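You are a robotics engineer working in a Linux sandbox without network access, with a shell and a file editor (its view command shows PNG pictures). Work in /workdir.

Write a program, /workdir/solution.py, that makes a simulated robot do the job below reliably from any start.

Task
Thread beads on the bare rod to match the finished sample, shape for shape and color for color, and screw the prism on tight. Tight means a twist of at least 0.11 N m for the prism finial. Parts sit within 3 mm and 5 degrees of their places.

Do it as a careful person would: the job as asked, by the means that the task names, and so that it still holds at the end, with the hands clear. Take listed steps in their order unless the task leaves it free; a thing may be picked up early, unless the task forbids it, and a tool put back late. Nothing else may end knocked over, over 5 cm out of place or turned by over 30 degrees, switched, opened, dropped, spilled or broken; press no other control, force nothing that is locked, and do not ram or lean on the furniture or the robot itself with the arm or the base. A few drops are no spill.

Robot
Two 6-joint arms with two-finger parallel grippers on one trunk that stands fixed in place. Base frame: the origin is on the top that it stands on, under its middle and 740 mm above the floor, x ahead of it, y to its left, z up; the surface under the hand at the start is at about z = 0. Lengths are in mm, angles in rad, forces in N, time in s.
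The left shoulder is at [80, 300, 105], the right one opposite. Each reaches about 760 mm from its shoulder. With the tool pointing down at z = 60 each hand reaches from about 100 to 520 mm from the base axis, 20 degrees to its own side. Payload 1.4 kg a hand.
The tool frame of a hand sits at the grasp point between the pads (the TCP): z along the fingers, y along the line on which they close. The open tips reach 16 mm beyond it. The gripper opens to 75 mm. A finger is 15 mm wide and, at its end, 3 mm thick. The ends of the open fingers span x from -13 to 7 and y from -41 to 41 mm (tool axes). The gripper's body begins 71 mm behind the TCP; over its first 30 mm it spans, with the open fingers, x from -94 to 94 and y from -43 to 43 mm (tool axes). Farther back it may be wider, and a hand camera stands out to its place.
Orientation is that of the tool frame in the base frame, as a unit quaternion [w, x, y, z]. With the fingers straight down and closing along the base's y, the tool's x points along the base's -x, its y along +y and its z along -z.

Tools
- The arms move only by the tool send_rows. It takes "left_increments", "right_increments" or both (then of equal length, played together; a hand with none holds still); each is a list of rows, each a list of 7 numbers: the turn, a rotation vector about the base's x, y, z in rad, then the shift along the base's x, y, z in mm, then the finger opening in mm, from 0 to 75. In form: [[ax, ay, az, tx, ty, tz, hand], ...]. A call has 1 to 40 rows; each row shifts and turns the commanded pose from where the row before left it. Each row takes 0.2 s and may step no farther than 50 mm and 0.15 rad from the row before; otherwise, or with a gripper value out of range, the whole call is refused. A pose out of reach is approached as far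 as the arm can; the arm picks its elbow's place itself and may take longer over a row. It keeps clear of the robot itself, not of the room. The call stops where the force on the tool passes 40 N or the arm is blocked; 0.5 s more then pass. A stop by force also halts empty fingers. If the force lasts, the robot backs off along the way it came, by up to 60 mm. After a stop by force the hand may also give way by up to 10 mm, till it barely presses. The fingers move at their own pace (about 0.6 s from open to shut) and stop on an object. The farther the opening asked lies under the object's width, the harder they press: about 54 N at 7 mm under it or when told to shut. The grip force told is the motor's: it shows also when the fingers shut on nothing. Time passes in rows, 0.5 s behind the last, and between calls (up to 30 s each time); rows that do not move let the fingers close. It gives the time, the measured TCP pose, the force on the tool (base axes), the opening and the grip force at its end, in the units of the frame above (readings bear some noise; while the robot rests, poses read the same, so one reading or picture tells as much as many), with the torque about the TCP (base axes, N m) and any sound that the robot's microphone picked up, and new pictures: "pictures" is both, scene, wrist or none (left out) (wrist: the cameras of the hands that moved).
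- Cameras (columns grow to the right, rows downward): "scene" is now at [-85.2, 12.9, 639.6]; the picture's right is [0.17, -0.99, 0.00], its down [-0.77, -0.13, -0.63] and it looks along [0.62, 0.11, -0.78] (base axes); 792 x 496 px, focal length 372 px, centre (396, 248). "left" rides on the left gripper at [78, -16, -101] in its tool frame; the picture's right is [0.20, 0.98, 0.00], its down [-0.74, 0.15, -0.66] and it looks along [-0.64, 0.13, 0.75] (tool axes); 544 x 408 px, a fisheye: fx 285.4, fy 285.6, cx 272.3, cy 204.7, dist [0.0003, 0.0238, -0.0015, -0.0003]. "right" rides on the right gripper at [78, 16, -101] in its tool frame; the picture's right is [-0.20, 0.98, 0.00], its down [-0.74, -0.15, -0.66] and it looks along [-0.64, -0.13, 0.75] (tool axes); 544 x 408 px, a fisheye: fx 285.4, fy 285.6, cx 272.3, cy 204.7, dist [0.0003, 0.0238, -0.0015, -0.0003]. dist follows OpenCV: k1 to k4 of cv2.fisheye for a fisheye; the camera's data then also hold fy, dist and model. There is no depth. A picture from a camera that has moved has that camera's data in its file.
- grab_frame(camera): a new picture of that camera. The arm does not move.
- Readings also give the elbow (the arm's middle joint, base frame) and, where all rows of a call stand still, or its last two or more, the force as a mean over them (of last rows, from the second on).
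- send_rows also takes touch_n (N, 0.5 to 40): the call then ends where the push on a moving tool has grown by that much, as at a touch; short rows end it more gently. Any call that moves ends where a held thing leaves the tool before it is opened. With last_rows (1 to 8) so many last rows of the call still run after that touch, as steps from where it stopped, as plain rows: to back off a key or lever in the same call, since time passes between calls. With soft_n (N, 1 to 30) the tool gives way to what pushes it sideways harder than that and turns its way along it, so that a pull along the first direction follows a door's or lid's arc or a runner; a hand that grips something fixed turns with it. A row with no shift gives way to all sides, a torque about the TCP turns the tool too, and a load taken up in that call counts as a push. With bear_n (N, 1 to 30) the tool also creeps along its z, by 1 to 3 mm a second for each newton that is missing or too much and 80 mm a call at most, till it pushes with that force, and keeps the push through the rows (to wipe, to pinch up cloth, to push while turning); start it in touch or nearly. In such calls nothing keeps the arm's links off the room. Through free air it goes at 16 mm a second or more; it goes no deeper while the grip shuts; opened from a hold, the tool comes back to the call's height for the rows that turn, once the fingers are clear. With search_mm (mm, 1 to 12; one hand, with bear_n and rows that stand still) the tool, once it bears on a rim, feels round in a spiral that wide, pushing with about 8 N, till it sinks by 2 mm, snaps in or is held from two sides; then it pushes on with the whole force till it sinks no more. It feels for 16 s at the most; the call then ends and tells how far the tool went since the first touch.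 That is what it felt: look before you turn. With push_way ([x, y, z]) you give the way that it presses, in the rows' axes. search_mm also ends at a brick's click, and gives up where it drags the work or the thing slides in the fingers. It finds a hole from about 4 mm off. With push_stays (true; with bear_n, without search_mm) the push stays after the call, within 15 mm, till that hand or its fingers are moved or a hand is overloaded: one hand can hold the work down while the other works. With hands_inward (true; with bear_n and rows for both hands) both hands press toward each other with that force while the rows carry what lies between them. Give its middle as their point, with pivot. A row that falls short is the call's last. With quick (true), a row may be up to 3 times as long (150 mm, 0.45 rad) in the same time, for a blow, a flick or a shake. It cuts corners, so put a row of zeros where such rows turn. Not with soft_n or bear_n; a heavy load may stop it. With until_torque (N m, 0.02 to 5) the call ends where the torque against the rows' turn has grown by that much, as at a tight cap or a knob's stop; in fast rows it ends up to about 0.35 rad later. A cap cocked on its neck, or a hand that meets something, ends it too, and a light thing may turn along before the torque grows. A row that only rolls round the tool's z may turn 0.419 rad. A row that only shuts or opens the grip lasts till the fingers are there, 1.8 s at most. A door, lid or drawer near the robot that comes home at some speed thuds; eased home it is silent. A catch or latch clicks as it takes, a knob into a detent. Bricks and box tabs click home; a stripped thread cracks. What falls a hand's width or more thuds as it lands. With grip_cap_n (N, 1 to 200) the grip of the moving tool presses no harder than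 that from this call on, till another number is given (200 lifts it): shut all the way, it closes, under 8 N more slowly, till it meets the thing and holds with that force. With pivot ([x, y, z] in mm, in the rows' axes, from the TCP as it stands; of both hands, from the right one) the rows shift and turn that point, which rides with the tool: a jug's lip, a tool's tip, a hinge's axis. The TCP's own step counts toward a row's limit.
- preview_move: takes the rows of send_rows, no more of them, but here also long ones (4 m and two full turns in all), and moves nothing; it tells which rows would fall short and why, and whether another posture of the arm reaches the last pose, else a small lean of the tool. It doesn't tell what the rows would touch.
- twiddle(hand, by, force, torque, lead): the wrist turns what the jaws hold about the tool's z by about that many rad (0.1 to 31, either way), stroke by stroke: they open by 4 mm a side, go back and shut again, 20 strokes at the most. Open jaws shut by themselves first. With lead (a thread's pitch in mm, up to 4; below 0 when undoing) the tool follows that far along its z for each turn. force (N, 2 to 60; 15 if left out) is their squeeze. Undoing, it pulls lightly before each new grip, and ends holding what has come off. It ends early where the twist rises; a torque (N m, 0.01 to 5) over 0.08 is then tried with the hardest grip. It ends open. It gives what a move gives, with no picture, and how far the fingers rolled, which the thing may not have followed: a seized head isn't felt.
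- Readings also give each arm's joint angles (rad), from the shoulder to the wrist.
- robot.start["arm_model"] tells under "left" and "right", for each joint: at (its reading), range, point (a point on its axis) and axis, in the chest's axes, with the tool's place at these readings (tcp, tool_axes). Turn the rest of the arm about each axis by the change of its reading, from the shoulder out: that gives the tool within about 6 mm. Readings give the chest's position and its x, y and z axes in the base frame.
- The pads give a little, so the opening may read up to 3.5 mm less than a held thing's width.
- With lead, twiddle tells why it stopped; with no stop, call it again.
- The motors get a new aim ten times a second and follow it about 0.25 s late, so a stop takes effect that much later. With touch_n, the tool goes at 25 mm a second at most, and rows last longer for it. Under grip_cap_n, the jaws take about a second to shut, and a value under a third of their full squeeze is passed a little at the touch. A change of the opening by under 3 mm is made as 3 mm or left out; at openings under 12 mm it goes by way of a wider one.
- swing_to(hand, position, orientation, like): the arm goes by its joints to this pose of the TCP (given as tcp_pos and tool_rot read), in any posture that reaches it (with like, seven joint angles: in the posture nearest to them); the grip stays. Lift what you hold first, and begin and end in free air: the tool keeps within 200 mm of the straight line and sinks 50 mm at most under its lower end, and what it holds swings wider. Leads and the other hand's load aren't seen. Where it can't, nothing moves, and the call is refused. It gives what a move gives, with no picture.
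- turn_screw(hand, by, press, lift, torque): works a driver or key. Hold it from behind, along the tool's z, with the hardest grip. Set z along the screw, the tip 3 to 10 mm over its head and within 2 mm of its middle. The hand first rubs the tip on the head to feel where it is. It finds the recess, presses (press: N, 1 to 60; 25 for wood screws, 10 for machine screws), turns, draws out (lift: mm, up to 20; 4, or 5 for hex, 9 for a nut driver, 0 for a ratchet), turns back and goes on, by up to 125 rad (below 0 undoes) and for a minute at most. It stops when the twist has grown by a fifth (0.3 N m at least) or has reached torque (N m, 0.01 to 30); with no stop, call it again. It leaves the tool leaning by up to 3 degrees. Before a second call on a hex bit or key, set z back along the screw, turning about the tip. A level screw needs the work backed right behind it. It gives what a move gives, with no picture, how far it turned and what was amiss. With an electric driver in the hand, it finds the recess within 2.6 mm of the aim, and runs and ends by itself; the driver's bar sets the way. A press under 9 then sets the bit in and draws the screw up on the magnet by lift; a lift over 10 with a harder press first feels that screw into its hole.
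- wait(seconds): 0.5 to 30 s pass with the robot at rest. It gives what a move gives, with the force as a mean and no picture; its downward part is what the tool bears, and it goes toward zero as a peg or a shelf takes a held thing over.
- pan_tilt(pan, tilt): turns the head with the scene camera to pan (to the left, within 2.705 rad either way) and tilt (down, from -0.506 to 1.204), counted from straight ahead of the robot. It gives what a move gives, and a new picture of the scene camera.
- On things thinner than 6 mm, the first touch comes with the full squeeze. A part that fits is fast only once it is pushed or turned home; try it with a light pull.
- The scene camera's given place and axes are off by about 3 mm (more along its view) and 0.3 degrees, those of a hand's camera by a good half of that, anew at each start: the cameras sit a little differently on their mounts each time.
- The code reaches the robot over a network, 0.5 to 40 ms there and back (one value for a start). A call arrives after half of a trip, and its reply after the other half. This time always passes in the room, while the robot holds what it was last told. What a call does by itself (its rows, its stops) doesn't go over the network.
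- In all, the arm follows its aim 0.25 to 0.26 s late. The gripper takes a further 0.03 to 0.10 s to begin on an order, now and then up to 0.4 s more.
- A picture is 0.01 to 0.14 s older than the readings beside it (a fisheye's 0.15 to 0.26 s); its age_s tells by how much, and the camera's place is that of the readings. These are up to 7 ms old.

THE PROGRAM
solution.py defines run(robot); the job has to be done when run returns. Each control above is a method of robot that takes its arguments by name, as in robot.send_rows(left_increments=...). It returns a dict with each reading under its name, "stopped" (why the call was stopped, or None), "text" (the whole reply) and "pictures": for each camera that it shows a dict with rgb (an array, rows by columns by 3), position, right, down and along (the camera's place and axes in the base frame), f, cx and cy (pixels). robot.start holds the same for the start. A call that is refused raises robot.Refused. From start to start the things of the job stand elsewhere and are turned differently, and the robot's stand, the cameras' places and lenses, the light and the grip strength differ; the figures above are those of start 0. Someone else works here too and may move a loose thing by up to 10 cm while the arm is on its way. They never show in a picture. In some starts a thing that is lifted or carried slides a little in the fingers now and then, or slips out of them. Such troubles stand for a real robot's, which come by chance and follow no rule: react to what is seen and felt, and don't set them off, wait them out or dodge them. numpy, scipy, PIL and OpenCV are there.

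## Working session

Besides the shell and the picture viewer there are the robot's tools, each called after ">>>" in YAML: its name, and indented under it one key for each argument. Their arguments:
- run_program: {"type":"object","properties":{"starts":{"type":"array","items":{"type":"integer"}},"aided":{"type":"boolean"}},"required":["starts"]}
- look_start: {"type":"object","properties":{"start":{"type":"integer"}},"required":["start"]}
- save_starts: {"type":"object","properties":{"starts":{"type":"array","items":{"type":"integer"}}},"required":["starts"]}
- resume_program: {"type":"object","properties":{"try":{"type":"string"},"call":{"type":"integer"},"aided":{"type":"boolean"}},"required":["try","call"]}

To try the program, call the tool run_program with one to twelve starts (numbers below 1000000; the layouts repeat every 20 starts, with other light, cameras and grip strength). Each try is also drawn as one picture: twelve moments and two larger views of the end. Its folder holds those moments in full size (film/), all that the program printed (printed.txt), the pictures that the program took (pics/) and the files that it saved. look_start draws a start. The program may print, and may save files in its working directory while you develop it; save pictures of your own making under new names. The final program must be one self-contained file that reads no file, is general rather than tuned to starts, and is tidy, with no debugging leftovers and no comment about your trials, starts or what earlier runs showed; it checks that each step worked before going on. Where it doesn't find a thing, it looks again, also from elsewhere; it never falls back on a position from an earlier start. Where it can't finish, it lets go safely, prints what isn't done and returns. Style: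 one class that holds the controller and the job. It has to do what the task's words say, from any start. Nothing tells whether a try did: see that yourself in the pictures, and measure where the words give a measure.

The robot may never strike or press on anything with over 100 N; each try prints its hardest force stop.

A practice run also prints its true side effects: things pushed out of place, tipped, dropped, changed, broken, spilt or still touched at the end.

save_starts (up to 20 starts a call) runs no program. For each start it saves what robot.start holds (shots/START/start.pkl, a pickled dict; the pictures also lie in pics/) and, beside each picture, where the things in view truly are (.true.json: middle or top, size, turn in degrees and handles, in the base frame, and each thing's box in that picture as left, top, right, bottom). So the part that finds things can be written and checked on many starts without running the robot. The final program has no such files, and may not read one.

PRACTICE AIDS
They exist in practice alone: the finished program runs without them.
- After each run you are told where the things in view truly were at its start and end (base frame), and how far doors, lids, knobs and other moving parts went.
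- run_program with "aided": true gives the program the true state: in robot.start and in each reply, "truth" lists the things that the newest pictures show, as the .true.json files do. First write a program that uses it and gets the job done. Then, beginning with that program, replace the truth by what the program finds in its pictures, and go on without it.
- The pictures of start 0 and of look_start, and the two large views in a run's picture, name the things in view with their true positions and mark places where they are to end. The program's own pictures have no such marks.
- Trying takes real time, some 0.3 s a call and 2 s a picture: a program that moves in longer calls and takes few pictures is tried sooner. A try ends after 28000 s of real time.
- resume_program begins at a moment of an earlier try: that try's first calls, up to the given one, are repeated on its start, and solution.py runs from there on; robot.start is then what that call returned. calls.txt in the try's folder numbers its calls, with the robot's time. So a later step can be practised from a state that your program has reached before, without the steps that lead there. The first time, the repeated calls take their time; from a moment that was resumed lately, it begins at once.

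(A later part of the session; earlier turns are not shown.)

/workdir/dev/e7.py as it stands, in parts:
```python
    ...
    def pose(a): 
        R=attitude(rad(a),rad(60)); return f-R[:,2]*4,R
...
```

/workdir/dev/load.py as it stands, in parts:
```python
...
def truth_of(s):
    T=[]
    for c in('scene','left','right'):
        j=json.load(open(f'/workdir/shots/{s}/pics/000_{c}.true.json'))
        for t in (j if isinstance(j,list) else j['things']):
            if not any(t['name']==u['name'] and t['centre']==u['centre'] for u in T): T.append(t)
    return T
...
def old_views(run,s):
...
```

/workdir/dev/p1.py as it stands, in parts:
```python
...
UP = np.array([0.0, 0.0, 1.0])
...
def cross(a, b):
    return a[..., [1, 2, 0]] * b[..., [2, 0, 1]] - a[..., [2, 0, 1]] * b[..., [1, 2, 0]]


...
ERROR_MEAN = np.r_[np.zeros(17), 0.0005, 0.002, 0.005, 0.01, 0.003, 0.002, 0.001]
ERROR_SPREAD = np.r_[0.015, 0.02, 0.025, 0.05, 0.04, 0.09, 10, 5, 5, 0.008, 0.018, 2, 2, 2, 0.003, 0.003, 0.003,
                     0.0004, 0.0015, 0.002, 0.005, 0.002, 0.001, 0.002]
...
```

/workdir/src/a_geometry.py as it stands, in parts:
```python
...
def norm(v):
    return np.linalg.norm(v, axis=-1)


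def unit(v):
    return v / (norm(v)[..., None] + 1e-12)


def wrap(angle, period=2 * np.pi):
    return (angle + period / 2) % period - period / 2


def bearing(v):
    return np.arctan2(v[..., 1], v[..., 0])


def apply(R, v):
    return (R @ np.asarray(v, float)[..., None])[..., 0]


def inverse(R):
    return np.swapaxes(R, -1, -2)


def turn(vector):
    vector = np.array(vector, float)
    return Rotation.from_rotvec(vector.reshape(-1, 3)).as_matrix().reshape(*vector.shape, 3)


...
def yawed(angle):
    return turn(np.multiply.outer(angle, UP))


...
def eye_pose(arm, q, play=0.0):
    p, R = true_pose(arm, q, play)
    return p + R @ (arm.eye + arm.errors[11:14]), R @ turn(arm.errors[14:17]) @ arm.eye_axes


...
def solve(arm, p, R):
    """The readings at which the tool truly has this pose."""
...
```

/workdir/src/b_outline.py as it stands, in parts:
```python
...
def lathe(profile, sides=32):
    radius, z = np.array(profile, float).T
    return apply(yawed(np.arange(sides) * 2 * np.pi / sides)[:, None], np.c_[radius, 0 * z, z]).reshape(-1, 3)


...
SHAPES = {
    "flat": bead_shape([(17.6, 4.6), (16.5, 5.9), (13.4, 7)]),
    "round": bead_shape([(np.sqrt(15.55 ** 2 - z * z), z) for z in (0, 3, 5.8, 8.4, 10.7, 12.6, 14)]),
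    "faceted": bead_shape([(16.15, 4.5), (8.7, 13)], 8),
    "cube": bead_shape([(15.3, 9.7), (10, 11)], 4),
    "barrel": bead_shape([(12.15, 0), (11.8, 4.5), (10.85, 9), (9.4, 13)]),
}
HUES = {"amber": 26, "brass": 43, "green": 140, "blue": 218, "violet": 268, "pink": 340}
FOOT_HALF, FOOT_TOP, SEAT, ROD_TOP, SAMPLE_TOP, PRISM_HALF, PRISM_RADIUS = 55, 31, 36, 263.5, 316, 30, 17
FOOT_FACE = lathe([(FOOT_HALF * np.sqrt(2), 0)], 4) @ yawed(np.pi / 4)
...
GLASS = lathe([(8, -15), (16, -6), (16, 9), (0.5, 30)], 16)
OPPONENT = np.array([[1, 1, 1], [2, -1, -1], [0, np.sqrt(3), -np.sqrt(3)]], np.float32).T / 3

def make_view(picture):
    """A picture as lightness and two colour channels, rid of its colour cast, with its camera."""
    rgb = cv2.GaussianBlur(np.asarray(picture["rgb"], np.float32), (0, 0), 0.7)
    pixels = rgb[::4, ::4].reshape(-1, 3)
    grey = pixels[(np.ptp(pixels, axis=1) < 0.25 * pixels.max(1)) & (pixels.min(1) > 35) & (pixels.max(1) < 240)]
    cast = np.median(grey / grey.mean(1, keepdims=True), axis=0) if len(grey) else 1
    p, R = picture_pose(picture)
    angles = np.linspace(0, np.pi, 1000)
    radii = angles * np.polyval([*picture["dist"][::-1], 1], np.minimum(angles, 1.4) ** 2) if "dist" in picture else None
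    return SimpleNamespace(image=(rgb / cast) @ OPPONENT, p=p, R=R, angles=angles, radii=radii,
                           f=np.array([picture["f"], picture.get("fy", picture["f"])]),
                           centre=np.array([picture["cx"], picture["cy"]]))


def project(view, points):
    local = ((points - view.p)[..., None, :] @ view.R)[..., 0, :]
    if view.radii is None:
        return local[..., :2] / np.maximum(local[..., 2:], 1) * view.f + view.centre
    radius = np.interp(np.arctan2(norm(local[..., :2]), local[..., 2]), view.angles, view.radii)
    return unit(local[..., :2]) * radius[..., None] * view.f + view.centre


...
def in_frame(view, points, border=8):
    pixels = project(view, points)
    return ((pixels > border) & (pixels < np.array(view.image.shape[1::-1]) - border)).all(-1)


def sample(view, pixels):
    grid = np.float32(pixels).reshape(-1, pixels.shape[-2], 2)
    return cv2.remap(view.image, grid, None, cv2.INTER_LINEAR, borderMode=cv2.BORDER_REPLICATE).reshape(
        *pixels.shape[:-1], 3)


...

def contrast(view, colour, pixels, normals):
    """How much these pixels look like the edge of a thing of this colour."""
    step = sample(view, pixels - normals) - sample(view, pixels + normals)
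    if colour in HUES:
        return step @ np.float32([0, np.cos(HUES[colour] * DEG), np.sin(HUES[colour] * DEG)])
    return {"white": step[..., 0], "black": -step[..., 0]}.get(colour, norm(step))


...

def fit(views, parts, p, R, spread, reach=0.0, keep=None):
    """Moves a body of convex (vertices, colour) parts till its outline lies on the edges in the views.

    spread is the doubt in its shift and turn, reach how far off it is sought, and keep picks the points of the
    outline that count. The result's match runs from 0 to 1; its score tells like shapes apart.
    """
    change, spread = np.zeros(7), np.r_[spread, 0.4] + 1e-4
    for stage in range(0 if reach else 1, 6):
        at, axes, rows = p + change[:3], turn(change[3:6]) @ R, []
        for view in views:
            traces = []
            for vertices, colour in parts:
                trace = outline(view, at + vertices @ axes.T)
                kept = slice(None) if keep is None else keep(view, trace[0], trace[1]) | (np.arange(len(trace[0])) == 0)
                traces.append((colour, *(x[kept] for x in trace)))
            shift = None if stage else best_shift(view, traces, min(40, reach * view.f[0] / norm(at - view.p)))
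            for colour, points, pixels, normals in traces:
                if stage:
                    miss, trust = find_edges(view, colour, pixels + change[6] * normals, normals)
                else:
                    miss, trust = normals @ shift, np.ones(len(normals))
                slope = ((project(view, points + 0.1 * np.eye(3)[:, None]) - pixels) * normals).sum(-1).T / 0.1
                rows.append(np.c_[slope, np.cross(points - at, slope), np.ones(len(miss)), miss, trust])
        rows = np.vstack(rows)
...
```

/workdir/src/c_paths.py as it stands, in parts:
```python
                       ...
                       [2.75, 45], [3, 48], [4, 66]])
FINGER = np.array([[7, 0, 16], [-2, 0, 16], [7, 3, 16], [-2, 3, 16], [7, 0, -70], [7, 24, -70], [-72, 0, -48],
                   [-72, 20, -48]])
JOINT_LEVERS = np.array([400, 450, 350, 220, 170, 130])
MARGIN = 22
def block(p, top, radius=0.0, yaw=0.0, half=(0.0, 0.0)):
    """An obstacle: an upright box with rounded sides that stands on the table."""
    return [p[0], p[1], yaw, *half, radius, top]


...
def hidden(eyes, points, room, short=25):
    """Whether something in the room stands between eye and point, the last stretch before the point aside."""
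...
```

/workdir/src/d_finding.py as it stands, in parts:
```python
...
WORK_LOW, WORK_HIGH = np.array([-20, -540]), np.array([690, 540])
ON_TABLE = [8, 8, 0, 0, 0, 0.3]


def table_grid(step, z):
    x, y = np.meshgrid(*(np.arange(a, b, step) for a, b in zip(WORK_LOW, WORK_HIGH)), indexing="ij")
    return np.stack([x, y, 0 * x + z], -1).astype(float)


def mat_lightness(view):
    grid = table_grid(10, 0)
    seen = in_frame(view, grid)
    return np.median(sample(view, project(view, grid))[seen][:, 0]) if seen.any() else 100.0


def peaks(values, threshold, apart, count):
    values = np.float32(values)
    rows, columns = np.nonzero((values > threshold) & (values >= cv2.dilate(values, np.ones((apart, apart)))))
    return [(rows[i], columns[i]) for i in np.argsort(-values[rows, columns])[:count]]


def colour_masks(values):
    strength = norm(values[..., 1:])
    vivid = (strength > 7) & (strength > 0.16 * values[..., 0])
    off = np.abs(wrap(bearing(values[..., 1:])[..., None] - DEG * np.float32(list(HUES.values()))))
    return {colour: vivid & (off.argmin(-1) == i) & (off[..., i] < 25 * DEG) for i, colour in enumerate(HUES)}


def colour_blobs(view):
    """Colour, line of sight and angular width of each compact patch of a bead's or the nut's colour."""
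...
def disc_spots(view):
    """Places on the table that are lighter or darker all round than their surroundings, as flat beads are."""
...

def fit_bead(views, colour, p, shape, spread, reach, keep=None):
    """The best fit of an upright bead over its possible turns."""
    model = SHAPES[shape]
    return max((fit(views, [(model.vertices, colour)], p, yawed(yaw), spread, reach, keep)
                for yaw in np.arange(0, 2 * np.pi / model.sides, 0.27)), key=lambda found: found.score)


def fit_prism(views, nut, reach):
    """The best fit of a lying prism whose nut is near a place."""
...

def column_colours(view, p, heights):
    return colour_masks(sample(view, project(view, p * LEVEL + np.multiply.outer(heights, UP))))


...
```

```bash
cd /workdir; python3 - <<'E'
s=open('src/b_outline.py').read()
s=s.replace('HUES = {"amber": 26, "brass": 43, "green": 140, "blue": 218, "violet": 268, "pink": 340}','HUES = {"amber": 27, "brass": 43, "green": 140, "blue": 221, "violet": 265, "pink": 342}')
s=s.replace('''                kept = slice(None) if keep is None else keep(view, trace[0], trace[1]) | (np.arange(len(trace[0])) == 0)
                traces.append((colour, *(x[kept] for x in trace)))
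''','''                kept = ~behind_fingers(view, trace[0]) & (np.abs((trace[0] - at) @ axes[:, 2]) < span)
                traces.append((colour, *(x[kept | (kept.sum() < 8)] for x in trace)))
''')
s=s.replace("spread, reach=0.0, keep=None):","spread, reach=0.0, span=np.inf):")
s=s.replace('''reach how far off it is sought, and keep picks the points of the
    outline that count. The''','''reach how far off it is sought, and span how far from its middle
    the outline counts. The''')
s=s.replace("p=p, R=R, angles=angles, radii=radii,","p=p, R=R, angles=angles, radii=radii, jaws=[],")
s=s.replace('''def contrast(''','''def behind_fingers(view, points):
    covered = np.zeros(len(points), bool)
    for p, R in view.jaws:
        near, far = (((x - p) @ R) @ FINGER_FACES[:, :3].T - FINGER_FACES[:, 3] for x in (points, view.p))
        crossing = near / (near - far + 1e-9)
        covered |= (np.where(near > 0, np.where(far > 0, 1, crossing), 0).max(1)
                    < np.where(far > 0, np.where(near > 0, 0, crossing), 1).min(1))
    return covered


def contrast(''')
s=s.replace('OPPONENT =','''FINGER_FACES = np.array([[0, -1, 0, 0], [0, 1, 0.25, 8.5], [1, 0, 0, 8.5], [0, 0, 1, 17], [0, 0, -1, 100],
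                         [-0.66, 0, 0.75, 15], [-1, 0, 0, 75]])
OPPONENT =''')
open('src/b_outline.py','w').write(s)
s=open('src/c_paths.py').read()
a=s.index('FINGER = np'); b=s.index('JOINT_LEVERS =')
s=s[:a]+s[b:]
open('src/c_paths.py','w').write(s)
s=open('src/d_finding.py').read()
s=s.replace("strength > 0.16","strength > 0.12").replace("reach, keep=None","reach, span=np.inf").replace("reach, keep)","reach, span)").replace('ON_TABLE = [8, 8, 0, 0, 0, 0.3]\n','')
a=s.index('def column_colours')
s=s[:a]+'''def rod_part(length):
    return lathe([(2.5, -length), (2.5, -1.2), (1.4, 0)], 16), "brass"


def find_feet(view):
    """The marble feet in a picture, each with whether it carries a bare rod or beads."""
    grid = table_grid(4, FOOT_TOP)
    marble = np.float32((sample(view, project(view, grid))[..., 0] > 1.25 * mat_lightness(view)) & in_frame(view, grid))
    cover = 1.7 * cv2.blur(marble, (23, 23)) - 1.4 * cv2.blur(marble, (45, 45))
    feet = []
    for cell in peaks(cv2.blur(cover, (5, 5)), 0.3, 21, 10):
        foot = max((fit([view], [(FOOT_FACE, "white")], grid[cell], yawed(yaw), [20, 20, 0, 0, 0, 0.3], 22)
                    for yaw in np.arange(0, 90, 10) * DEG), key=lambda found: found.match)
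        column = np.linspace(foot.p, foot.p * LEVEL + ROD_TOP * UP, 100)
        foot.bare = fit([view], [rod_part(220)], column[-1], foot.R, [3, 3, 0, 0.02, 0.02, 0], 6).match > 0.4
        foot.beaded = sum(mask.mean() > 0.04 for mask in colour_masks(sample(view, project(view, column))).values()) > 2
        if foot.match > 0.5:
            feet.append(foot)
    return sorted(feet, key=lambda foot: -foot.match)


def find_clutter(view, room):
    """Blocks round whatever else stands on the table."""
    grid = table_grid(6, 0)
    values = sample(view, project(view, grid))
    odd = (values[..., 0] > 1.5 * mat_lightness(view)) | (norm(values[..., 1:]) > 5 + 0.1 * values[..., 0])
    cells = grid[cv2.morphologyEx(np.uint8(odd & in_frame(view, grid)), cv2.MORPH_OPEN, np.ones((3, 3))) > 0]
    wider = SimpleNamespace(blocks=np.add(room.blocks, [0, 0, 0, 0, 0, 14, 10]), balls=room.balls + [0, 0, 0, 12])
    tiles, blocks = cells[:, :2] // 72 @ [1, 100], []
    for tile in np.unique(tiles[cells[:, 0] > 72]):
        part = cells[tiles == tile]
        part = part[~hidden(view.p, part, wider, 0)]
        if len(part) > 5:
            centre, size, angle = cv2.minAreaRect(np.float32(part[:, :2]))
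            blocks.append(block(centre, 80, 3, angle * DEG, np.array(size) / 2))
    return blocks


def colour_at(views, p):
    """The colour of the bead that sits at p on a rod, seen from the side."""
    votes, lights = dict.fromkeys(HUES, 0.0), []
    for view in views:
        front = p + 11 * unit((view.p - p) * LEVEL) @ yawed(np.linspace(-0.7, 0.7, 9))
        values = sample(view, project(view, front + np.multiply.outer([[-1], [0], [1]], UP)))
        lights.append(np.median(values[..., 0]) / mat_lightness(view))
        for colour, mask in colour_masks(values).items():
            votes[colour] += mask.mean() / len(views)
    colour = max(votes, key=votes.get)
    return colour if votes[colour] > 0.35 else "white" if np.mean(lights) > 0.85 else "black"


def read_stack(views, p):
    """The beads on a rod from the bottom up: their colours and how well each shape fits."""
    beads, z = [], SEAT
    while z < ROD_TOP - 16:
        def facing(point):
            clear = [view for view in views if in_frame(view, point, 20) and not behind_fingers(view, point[None])[0]]
            return sorted(clear or views, key=lambda view: abs(unit(view.p - point)[2]))[:2]

        lowest = p * LEVEL + (z + 7.5) * UP
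        colour = colour_at(facing(lowest)[:1], lowest)
        if colour == "brass":
            break
        fits = {shape: fit_bead(facing(lowest), colour, p * LEVEL + (z + model.height / 2) * UP, shape,
                                [2, 2, 1, 0, 0, 0.3], 2, model.height / 2 - 0.3) for shape, model in SHAPES.items()}
        scores = {shape: found.score for shape, found in fits.items()}
        beads.append(SimpleNamespace(colour=colour, scores=scores, shape=max(scores, key=scores.get)))
        z += SHAPES[beads[-1].shape].height
    return beads


'''
open('src/d_finding.py','w').write(s)
E
cat > src/e_calibration.py <<'E'
# ---------------------------------------------------------------- calibration

def camera_pose(camera, state):
    """The true pose of a hand camera for its joint readings and play, or of the scene camera for its given pose."""
    if camera.side == "scene":
        R = turn(state[..., 3:])
        return state[..., :3] + R @ camera.errors[:3], R @ turn(camera.errors[3:])
    return eye_pose(camera, state[..., :6], state[..., 6])


def align(view, things):
    """Turns a roughly known view so that the coloured beads in it fall on the known ones; tells whether they do."""
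    pairs = [(way, unit(thing.p - view.p)) for colour, way, width in colour_blobs(view) for thing in things
             if thing.colour == colour and 15 < width * norm(thing.p - view.p) < 45
             and norm(way - unit(thing.p - view.p)) < 0.35]
    if len(pairs) < 3:
        return False
    seen, known = np.swapaxes(pairs, 0, 1)
    first, second = np.triu_indices(len(pairs), 1)

    def frames(ways):
        middle, across = unit(ways[first] + ways[second]), unit(ways[first] - ways[second])
        return np.stack([middle, across, np.cross(middle, across)], -1)

    turns = frames(known) @ inverse(frames(seen))
    agree = np.exp(-(norm(seen @ inverse(turns) - known) / 0.04) ** 2)
    best = np.argmax(agree.sum(1) + 5 * np.trace(turns, axis1=1, axis2=2))
    if agree[best].sum() < 2.4:
        return False
    view.R = Rotation.align_vectors(known, seen, agree[best])[0].as_matrix() @ view.R
    return True


def calibrate(cameras, things, rounds=4):
    """Adjusts the errors of both arms and the scene camera, and the things' places, to all that was sighted."""
    things = [thing for thing in things if thing.sights]
    edges = np.cumsum([0] + [len(camera.errors) for camera in cameras])
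    places = np.array([thing.p for thing in things])
    mean = np.r_[ERROR_MEAN, ERROR_MEAN, np.zeros(6), places[:, :2].ravel()]
    spread = np.r_[ERROR_SPREAD, ERROR_SPREAD, HEAD_ERROR_SPREAD, np.full(2 * len(things), 30)]
    x = np.concatenate([camera.errors for camera in cameras] + [places[:, :2].ravel()])
    groups = [[(i, s.state, s.way, s.offset, s.doubt) for i, thing in enumerate(things) for s in thing.sights.values()
               if s.side == camera.side] for camera in cameras]
    groups = {k: [np.array(column) for column in zip(*group)] for k, group in enumerate(groups) if group}

    def misses(k, values):
        index, states, ways, offsets, doubts = groups[k]
        cameras[k].errors = values[edges[k]:edges[k + 1]]
        places[:, :2] = values[edges[-1]:].reshape(-1, 2)
        p, R = camera_pose(cameras[k], states)
        return (apply(inverse(R), unit(places[index] + offsets - p)) - ways) / doubts[:, None]

    for left in range(rounds)[::-1]:
        normal, pull = np.eye(len(x)), (mean - x) / spread
        for k, (index, *_) in groups.items():
            miss, J = misses(k, x), np.zeros((len(index), 3, len(x)))
            for j in range(edges[k], edges[k + 1]):
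                J[..., j] = (misses(k, x + 1e-4 * spread * (np.arange(len(x)) == j)) - miss) / 1e-4
            for axis in (0, 1):
                nudge = np.r_[np.zeros(edges[-1]), np.tile(np.eye(2)[axis], len(things))]
                J[np.arange(len(index)), :, edges[-1] + 2 * index + axis] = (misses(k, x + 1e-4 * spread * nudge) - miss) / 1e-4
            weight = np.repeat(1 / (1 + (norm(miss) / 2 ** max(1, left)) ** 2), 3)
            J = J.reshape(-1, len(x))
            normal += J.T * weight @ J
            pull -= J.T @ (weight * miss.ravel())
        x = x + spread * np.linalg.solve(normal, pull)
    for k in groups:
        misses(k, x)
    for thing, p in zip(things, places):
        thing.p = p


E
cat > tmp/a.py <<'E'
exec(open('dev/load.py').read())
W=old_views('014_start0',0)
vs=[W[k] for k in('109_right','111_right','112_right')]
t=time.time()
for b in read_stack(vs,np.array([552,90,0.])): print(b.colour,b.shape,{k:round(float(v),2) for k,v in b.scores.items()})
print(time.time()-t)
COL={'onyx':'black','moonstone':'white','amethyst':'violet','lapis':'blue','amber':'amber','jade':'green','rose':'pink'}
for s in range(20):
    st=pickle.load(open(f'shots/{s}/start.pkl','rb')); v=make_view(st['pictures']['scene']); T=[t for t in truth_of(s) if 'bead' in t['name'] or 'prism' in t['name']]
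    out=[]
    C=[(c,v.p+w*(13-v.p[2])/w[2],a*(13-v.p[2])/w[2]) for c,w,a in colour_blobs(v)]
    C=[(c,p) for c,p,d in C if 10<d<45 and (p[:2]>WORK_LOW).all() and (p[:2]<WORK_HIGH).all()]+list(disc_spots(v))
    hit=set()
    for c,p in C:
        if c=='brass': f=fit_prism([v],p,5); sh='prism'
        else:
            F={sh:fit_bead([v],c,p,sh,[8,8,8,0,0,.3],8) for sh in SHAPES}; sh=max(F,key=lambda k:F[k].score); f=F[sh]
        t=[i for i,t in enumerate(T) if norm(t['centre']-f.p)<25 and COL.get(t['name'].split()[1],'brass')==c]
        if t:
            hit.add(t[0]); t=T[t[0]]
            if c=='brass': out.append(f"prism {f.match:.2f} dyaw {wrap(bearing(-f.R[:,2])-t['yaw']*DEG)/DEG:.0f}")
            elif f.match<.7 or t['name'].split()[0]!=sh: out.append(f"{t['name'][:-5]}->{sh} {f.match:.2f}")
        elif f.match>.45: out.append(f"NEW {c} {sh} {f.p[:2].round()} {f.match:.2f}")
    print(s,out,'MISSED',[t['name'] for i,t in enumerate(T) if i not in hit])
E
python3 tmp/a.py
```

```text
black flat {'flat': 0.3, 'round': 0.05, 'faceted': 0.2, 'cube': 0.25, 'barrel': -0.05}
violet round {'flat': 0.12, 'round': 0.58, 'faceted': 0.48, 'cube': 0.2, 'barrel': 0.18}
white flat {'flat': 0.44, 'round': 0.08, 'faceted': 0.16, 'cube': 0.26, 'barrel': 0.15}
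blue faceted {'flat': 0.16, 'round': 0.44, 'faceted': 0.74, 'cube': 0.34, 'barrel': 0.11}
amber cube {'flat': -0.01, 'round': 0.26, 'faceted': 0.31, 'cube': 0.73, 'barrel': 0.24}
green barrel {'flat': 0.2, 'round': -0.06, 'faceted': 0.12, 'cube': 0.38, 'barrel': 0.81}
white flat {'flat': 0.25, 'round': 0.09, 'faceted': 0.15, 'cube': 0.22, 'barrel': 0.09}
pink round {'flat': 0.04, 'round': 0.73, 'faceted': 0.43, 'cube': 0.29, 'barrel': 0.19}
blue cube {'flat': 0.16, 'round': 0.13, 'faceted': 0.12, 'cube': 0.62, 'barrel': 0.29}
violet faceted {'flat': -0.06, 'round': 0.39, 'faceted': 0.67, 'cube': 0.26, 'barrel': 0.02}
0.9770197868347168
0 ['NEW amber cube [547. 488.] 0.58', 'NEW brass prism [469.  83.] 0.48', 'NEW brass prism [290.  38.] 0.55', 'prism 0.68 dyaw -4', 'NEW green round [354. -67.] 1.00', 'NEW blue cube [655. 106.] 0.50', 'NEW violet cube [591.  98.] 0.55', 'faceted amethyst->round 0.98', 'flat moonstone->faceted 0.76', 'NEW white round [ 309. -189.] 0.95', 'NEW white cube [584. 514.] 0.67', 'NEW white cube [617.  56.] 0.60', 'NEW black cube [430. 526.] 0.56', 'NEW black flat [582.  95.] 0.82', 'NEW black cube [ 54. 274.] 0.48', 'NEW black cube [ 409. -468.] 0.57'] MISSED []
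1 ['NEW amber cube [595. 110.] 0.52', 'NEW amber cube [557. 380.] 0.61', 'NEW amber cube [547. 488.] 0.58', 'NEW brass prism [350.  -8.] 0.56', 'prism 0.66 dyaw -4', 'NEW amber barrel [ 257. -398.] 0.48', 'NEW amber barrel [ 253. -534.] 0.52', 'NEW amber round [ 186. -506.] 0.62', 'NEW green barrel [628. 113.] 0.57', 'NEW violet faceted [518.  96.] 0.60', 'NEW white cube [522.  41.] 0.64', 'NEW white cube [560. 394.] 0.55', 'NEW white barrel [581. 507.] 0.67', 'NEW white round [208. -69.] 0.95', 'NEW black flat [506.  94.] 0.82', 'NEW black cube [434. 527.] 0.52', 'NEW black faceted [ 320. -424.] 0.46'] MISSED []
2 ['NEW amber cube [663. 245.] 0.55', 'NEW brass prism [343.  -3.] 0.63', 'NEW amber round [ 306. -398.] 0.69', 'NEW amber barrel [ 313. -464.] 0.46', 'prism 0.69 dyaw 0', 'NEW green round [ 406. -118.] 0.99', 'NEW blue flat [628. 239.] 0.62', 'NEW blue flat [13. -1.] 0.53', 'NEW violet faceted [574. 223.] 0.63', 'flat moonstone->faceted 0.80', 'flat moonstone->faceted 0.82', 'NEW white round [ 386. -205.] 0.93', 'NEW white cube [ 473. -417.] 0.54', 'NEW white cube [633. 517.] 0.65', 'NEW black faceted [556. 217.] 0.72', 'NEW black cube [ 43. 287.] 0.46', 'NEW black cube [441. 508.] 0.56', 'NEW black cube [ 462. -521.] 0.64', 'NEW black cube [312. 135.] 0.57'] MISSED []
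3 ['NEW amber flat [627. 122.] 0.59', 'prism 0.57 dyaw 9', 'NEW amber round [ 244. -529.] 0.67', 'NEW amber barrel [330.  44.] 0.99', 'NEW green round [658. 129.] 0.54', 'NEW blue flat [592. 117.] 0.56', 'NEW blue flat [16.  5.] 0.55', 'NEW violet faceted [540. 108.] 0.61', 'flat moonstone->faceted 0.77', 'flat moonstone->faceted 0.79', 'NEW white cube [534. 156.] 0.50', 'NEW white cube [569.  75.] 0.50', 'NEW white cube [644. 320.] 0.64', 'NEW black flat [527. 105.] 0.82', 'NEW black cube [ 445. -528.] 0.57', 'NEW black faceted [ 58. 279.] 0.54', 'NEW black cube [391. -18.] 0.52', 'NEW black cube [ 395. -214.] 0.49'] MISSED ['round rose quartz bead']
4 ['prism 0.65 dyaw -3', 'NEW amber round [ 234. -536.] 0.65', 'NEW brass prism [ 287. -169.] 0.58', 'NEW blue flat [683. -55.] 0.54', 'faceted lapis->round 0.96', 'NEW blue flat [11. -2.] 0.52', 'NEW violet faceted [624. -53.] 0.62', 'faceted amethyst->round 0.97', 'flat moonstone->faceted 0.71', 'NEW white faceted [ 291. -377.] 0.87', 'NEW white cube [634. -96.] 0.59', 'NEW white cube [627.  -8.] 0.59', 'NEW white cube [ 249. -157.] 0.46', 'NEW black faceted [600. -52.] 0.58', 'NEW black cube [ 444. -525.] 0.55', 'NEW black faceted [422.  16.] 0.57', 'NEW black barrel [ 675. -445.] 0.57'] MISSED []
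5 ['NEW amber flat [664. 222.] 0.58', 'prism 0.62 dyaw 13', 'NEW brass prism [ 397. -155.] 0.62', 'NEW green round [314. -14.] 1.00', 'NEW blue flat [630. 210.] 0.59', 'NEW violet faceted [575. 195.] 0.49', 'flat moonstone->faceted 0.86', 'NEW white round [460.  64.] 0.98', 'NEW white cube [578. 135.] 0.70', 'NEW white cube [ 400. -302.] 0.53', 'NEW white cube [595. 217.] 0.64', 'NEW black flat [557. 189.] 0.81', 'NEW black round [325. 368.] 0.62', 'NEW black cube [ 326. -155.] 0.72', 'NEW black cube [ 371. -419.] 0.57'] MISSED []
6 ['NEW amber barrel [600. 531.] 0.45', 'prism 0.53 dyaw 3', 'NEW amber barrel [ 315. -416.] 0.69', 'NEW green round [410. -70.] 0.99', 'NEW violet cube [661. 132.] 0.58', 'faceted amethyst->round 0.96', 'NEW white faceted [334. -73.] 0.90', 'NEW white cube [633. 516.] 0.57', 'NEW black round [647. 129.] 0.59', 'NEW black cube [388. -75.] 0.58', 'NEW black cube [443. 538.] 0.54', 'NEW black faceted [224.  -0.] 0.53'] MISSED []
7 ['NEW amber cube [557. 488.] 0.50', 'NEW brass prism [359.  61.] 0.60', 'NEW amber round [ 256. -346.] 0.67', 'NEW amber barrel [ 265. -411.] 0.46', 'prism 0.68 dyaw 2', 'NEW green round [359. -66.] 0.99', 'NEW blue flat [682. 154.] 0.68', 'NEW violet faceted [623. 143.] 0.56', 'faceted amethyst->round 0.98', 'NEW white faceted [244. 278.] 0.95', 'NEW white cube [596. 509.] 0.68', 'NEW white cube [ 444. -350.] 0.51', 'NEW black faceted [603. 139.] 0.67', 'NEW black round [ 48. 287.] 0.46', 'NEW black faceted [ 673. -452.] 0.47', 'NEW black round [ 359. -206.] 0.69', 'NEW black round [668. 424.] 0.46'] MISSED []
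8 ['NEW amber flat [671. 296.] 0.69', 'NEW brass prism [709.  93.] 0.51', 'NEW brass prism [376.  75.] 0.61', 'NEW amber round [ 317. -419.] 0.77', 'NEW amber round [ 312. -352.] 0.74', 'NEW amber cube [ 244. -385.] 0.68', 'prism 0.72 dyaw 0', 'NEW green round [412. -69.] 0.99', 'NEW blue flat [635. 283.] 0.59', 'faceted lapis->round 0.98', 'NEW violet round [581. 262.] 0.62', 'faceted amethyst->round 0.98', 'flat moonstone->faceted 0.81', 'flat moonstone->faceted 0.78', 'NEW white round [ 221. -191.] 0.97', 'NEW white flat [606. 234.] 0.58', 'NEW white barrel [563. 305.] 0.50', 'NEW black faceted [560. 254.] 0.65', 'NEW black cube [392. -72.] 0.56', 'NEW black faceted [ 57. 274.] 0.52', 'NEW black cube [345.   8.] 0.60'] MISSED []
9 ['NEW brass prism [646.  50.] 0.51', 'NEW brass prism [368.  39.] 0.54', 'NEW amber barrel [ 260. -534.] 0.71', 'NEW amber round [ 191. -504.] 0.70', 'prism 0.69 dyaw 1', 'NEW blue flat [678. 124.] 0.70', 'faceted lapis->round 0.97', 'NEW violet faceted [617. 115.] 0.61', 'faceted amethyst->round 0.99', 'NEW white round [ 274. -227.] 0.97', 'NEW white cube [593. 410.] 0.55', 'NEW white cube [637. 130.] 0.51', 'NEW black faceted [595. 110.] 0.69', 'NEW black faceted [ 46. 287.] 0.46'] MISSED []
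10 ['NEW brass prism [323. 395.] 0.61', 'prism 0.62 dyaw -6', 'NEW amber round [ 265. -346.] 0.72', 'NEW green round [365. -63.] 0.99', 'NEW blue flat [670. 144.] 0.62', 'faceted lapis->round 0.97', 'NEW violet cube [613. 132.] 0.45', 'faceted amethyst->round 0.98', 'flat moonstone->round 0.87', 'NEW white round [517. -25.] 0.96', 'NEW white cube [620.  80.] 0.56', 'NEW white barrel [576. 510.] 0.66', 'NEW white cube [596. 521.] 0.62', 'NEW black flat [595. 129.] 0.82', 'NEW black faceted [ 62. 276.] 0.52', 'NEW black cube [270. 340.] 0.52', 'NEW black cube [332. 311.] 0.73'] MISSED []
11 ['NEW amber cube [590. 209.] 0.47', 'prism 0.64 dyaw 1', 'NEW brass prism [329.  59.] 0.55', 'NEW amber round [ 300. -389.] 0.72', 'NEW green faceted [620. 216.] 0.54', 'NEW green round [ 400. -113.] 0.99', 'NEW blue faceted [558. 201.] 0.60', 'faceted lapis->round 0.93', 'NEW violet faceted [507. 187.] 0.55', 'faceted amethyst->round 0.99', 'NEW white faceted [ 358. -208.] 0.95', 'NEW white barrel [655. 213.] 0.54', 'NEW white barrel [630. 506.] 0.75', 'NEW black flat [494. 183.] 0.84', 'NEW black faceted [ 37. 291.] 0.48', 'NEW black cube [ 450. -503.] 0.59', 'NEW black flat [364. 323.] 0.74'] MISSED []
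12 ['NEW amber cube [626.  53.] 0.51', 'NEW amber round [ 207. -493.] 0.65', 'NEW brass prism [ 221. -138.] 0.55', 'NEW amber round [ 139. -527.] 0.66', 'prism 0.49 dyaw -26', 'NEW amber barrel [222.  40.] 0.99', 'NEW green round [659.  59.] 0.58', 'NEW blue flat [594.  53.] 0.51', 'faceted lapis->round 0.98', 'NEW violet faceted [542.  48.] 0.59', 'flat moonstone->faceted 0.80', 'NEW white cube [540.  94.] 0.49', 'NEW white cube [502. 379.] 0.51', 'NEW white cube [565.   9.] 0.58', 'NEW white cube [593. 299.] 0.52', 'NEW black flat [531.  47.] 0.82', 'NEW black cube [ 423. -525.] 0.59', 'NEW black cube [ 54. 269.] 0.45', 'NEW black cube [498. 406.] 0.57', 'NEW black cube [561. 469.] 0.56'] MISSED []
13 ['NEW brass prism [379.  17.] 0.53', 'NEW amber round [ 305. -399.] 0.69', 'prism 0.59 dyaw -5', 'cube lapis->cube 0.60', 'NEW violet faceted [670.  71.] 0.63', 'faceted amethyst->round 0.98', 'flat moonstone->faceted 0.77', 'NEW white cube [667.  17.] 0.53', 'NEW white cube [632. 505.] 0.59', 'NEW black faceted [647.  69.] 0.59', 'NEW black cube [ 53. 271.] 0.49', 'NEW black cube [513. -81.] 0.57', 'NEW black cube [431. 516.] 0.54', 'NEW black cube [448. 130.] 0.57'] MISSED []
14 ['NEW amber flat [665. 296.] 0.46', 'NEW brass prism [348.  68.] 0.58', 'NEW amber barrel [282. 193.] 1.00', 'NEW amber round [ 265. -351.] 0.69', 'prism 0.69 dyaw 5', 'NEW green round [365. -67.] 1.00', 'NEW blue flat [632. 282.] 0.53', 'NEW violet faceted [578. 262.] 0.64', 'faceted amethyst->round 0.96', 'flat moonstone->faceted 0.79', 'flat moonstone->faceted 0.82', 'NEW white faceted [231. 218.] 0.89', 'NEW white cube [596. 211.] 0.56', 'NEW black flat [566. 257.] 0.75', 'NEW black faceted [ 61. 276.] 0.48', 'NEW black faceted [281.  12.] 0.52', 'NEW black cube [ 417. -466.] 0.65'] MISSED []
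15 ['NEW brass prism [614.  40.] 0.55', 'NEW brass prism [336.  22.] 0.60', 'prism 0.68 dyaw 4', 'NEW violet round [661. 127.] 0.61', 'NEW white barrel [ 487. -417.] 0.58', 'NEW white flat [666. 162.] 0.66', 'NEW white cube [643. 526.] 0.57', 'NEW black round [639. 122.] 0.68', 'NEW black flat [420. 245.] 0.80', 'NEW black faceted [ 46. 285.] 0.52', 'NEW black cube [ 382. -462.] 0.53', 'NEW black flat [ 379. -410.] 0.60'] MISSED []
16 ['NEW amber flat [630. 183.] 0.68', 'NEW brass prism [585. -72.] 0.52', 'NEW brass prism [313. -49.] 0.56', 'prism 0.66 dyaw 5', 'NEW green faceted [662. 191.] 0.65', 'NEW green round [ 412. -117.] 0.99', 'NEW blue flat [595. 174.] 0.72', 'NEW violet faceted [542. 160.] 0.60', 'flat moonstone->faceted 0.89', 'NEW white cube [644. 516.] 0.56', 'NEW white cube [528.  97.] 0.68', 'NEW white round [139.  45.] 0.99', 'NEW black flat [530. 156.] 0.84', 'NEW black faceted [ 56. 272.] 0.46', 'NEW black cube [404.  -6.] 0.62', 'NEW black cube [483.  87.] 0.51'] MISSED []
17 ['NEW brass prism [468. -12.] 0.67', 'NEW amber round [ 393. -455.] 0.55', 'prism 0.50 dyaw 3', 'NEW blue flat [687. 153.] 0.56', 'NEW blue flat [5. 1.] 0.53', 'NEW violet round [630. 140.] 0.59', 'flat moonstone->faceted 0.78', 'flat moonstone->faceted 0.77', 'NEW white round [ 265. -316.] 0.96', 'NEW white cube [638.  88.] 0.54', 'NEW white round [663. 348.] 0.51', 'NEW black faceted [607. 135.] 0.58', 'NEW black cube [417. -66.] 0.61', 'NEW black cube [ 405. -534.] 0.52', 'NEW black barrel [ 386. -168.] 0.55'] MISSED []
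18 ['prism 0.72 dyaw -6', 'NEW brass prism [276.   9.] 0.57', 'NEW amber round [ 308. -304.] 0.70', 'NEW amber round [ 314. -371.] 0.71', 'NEW amber round [ 239. -340.] 0.68', 'NEW green round [408. -18.] 0.99', 'NEW blue flat [677. 164.] 0.67', 'NEW violet round [617. 153.] 0.61', 'faceted amethyst->round 0.96', 'flat moonstone->faceted 0.73', 'NEW white round [ 487. -147.] 0.92', 'NEW white cube [629. 525.] 0.68', 'NEW white cube [608.  93.] 0.67', 'NEW black faceted [595. 149.] 0.67', 'NEW black faceted [ 53. 274.] 0.57', 'NEW black cube [240. -34.] 0.60'] MISSED []
19 ['NEW amber flat [640. 231.] 0.62', 'NEW brass prism [348. -18.] 0.53', 'NEW amber round [ 313. -397.] 0.73', 'NEW amber barrel [ 242. -506.] 0.48', 'prism 0.72 dyaw 0', 'NEW green faceted [673. 240.] 0.64', 'NEW green round [ 412. -115.] 1.00', 'NEW blue flat [606. 219.] 0.71', 'NEW violet faceted [552. 203.] 0.64', 'flat moonstone->faceted 0.82', 'NEW white round [ 272. -186.] 0.90', 'NEW white cube [547. 143.] 0.65', 'NEW black flat [531. 196.] 0.81', 'NEW black cube [318. 290.] 0.61', 'NEW black faceted [ 59. 274.] 0.47'] MISSED []
```

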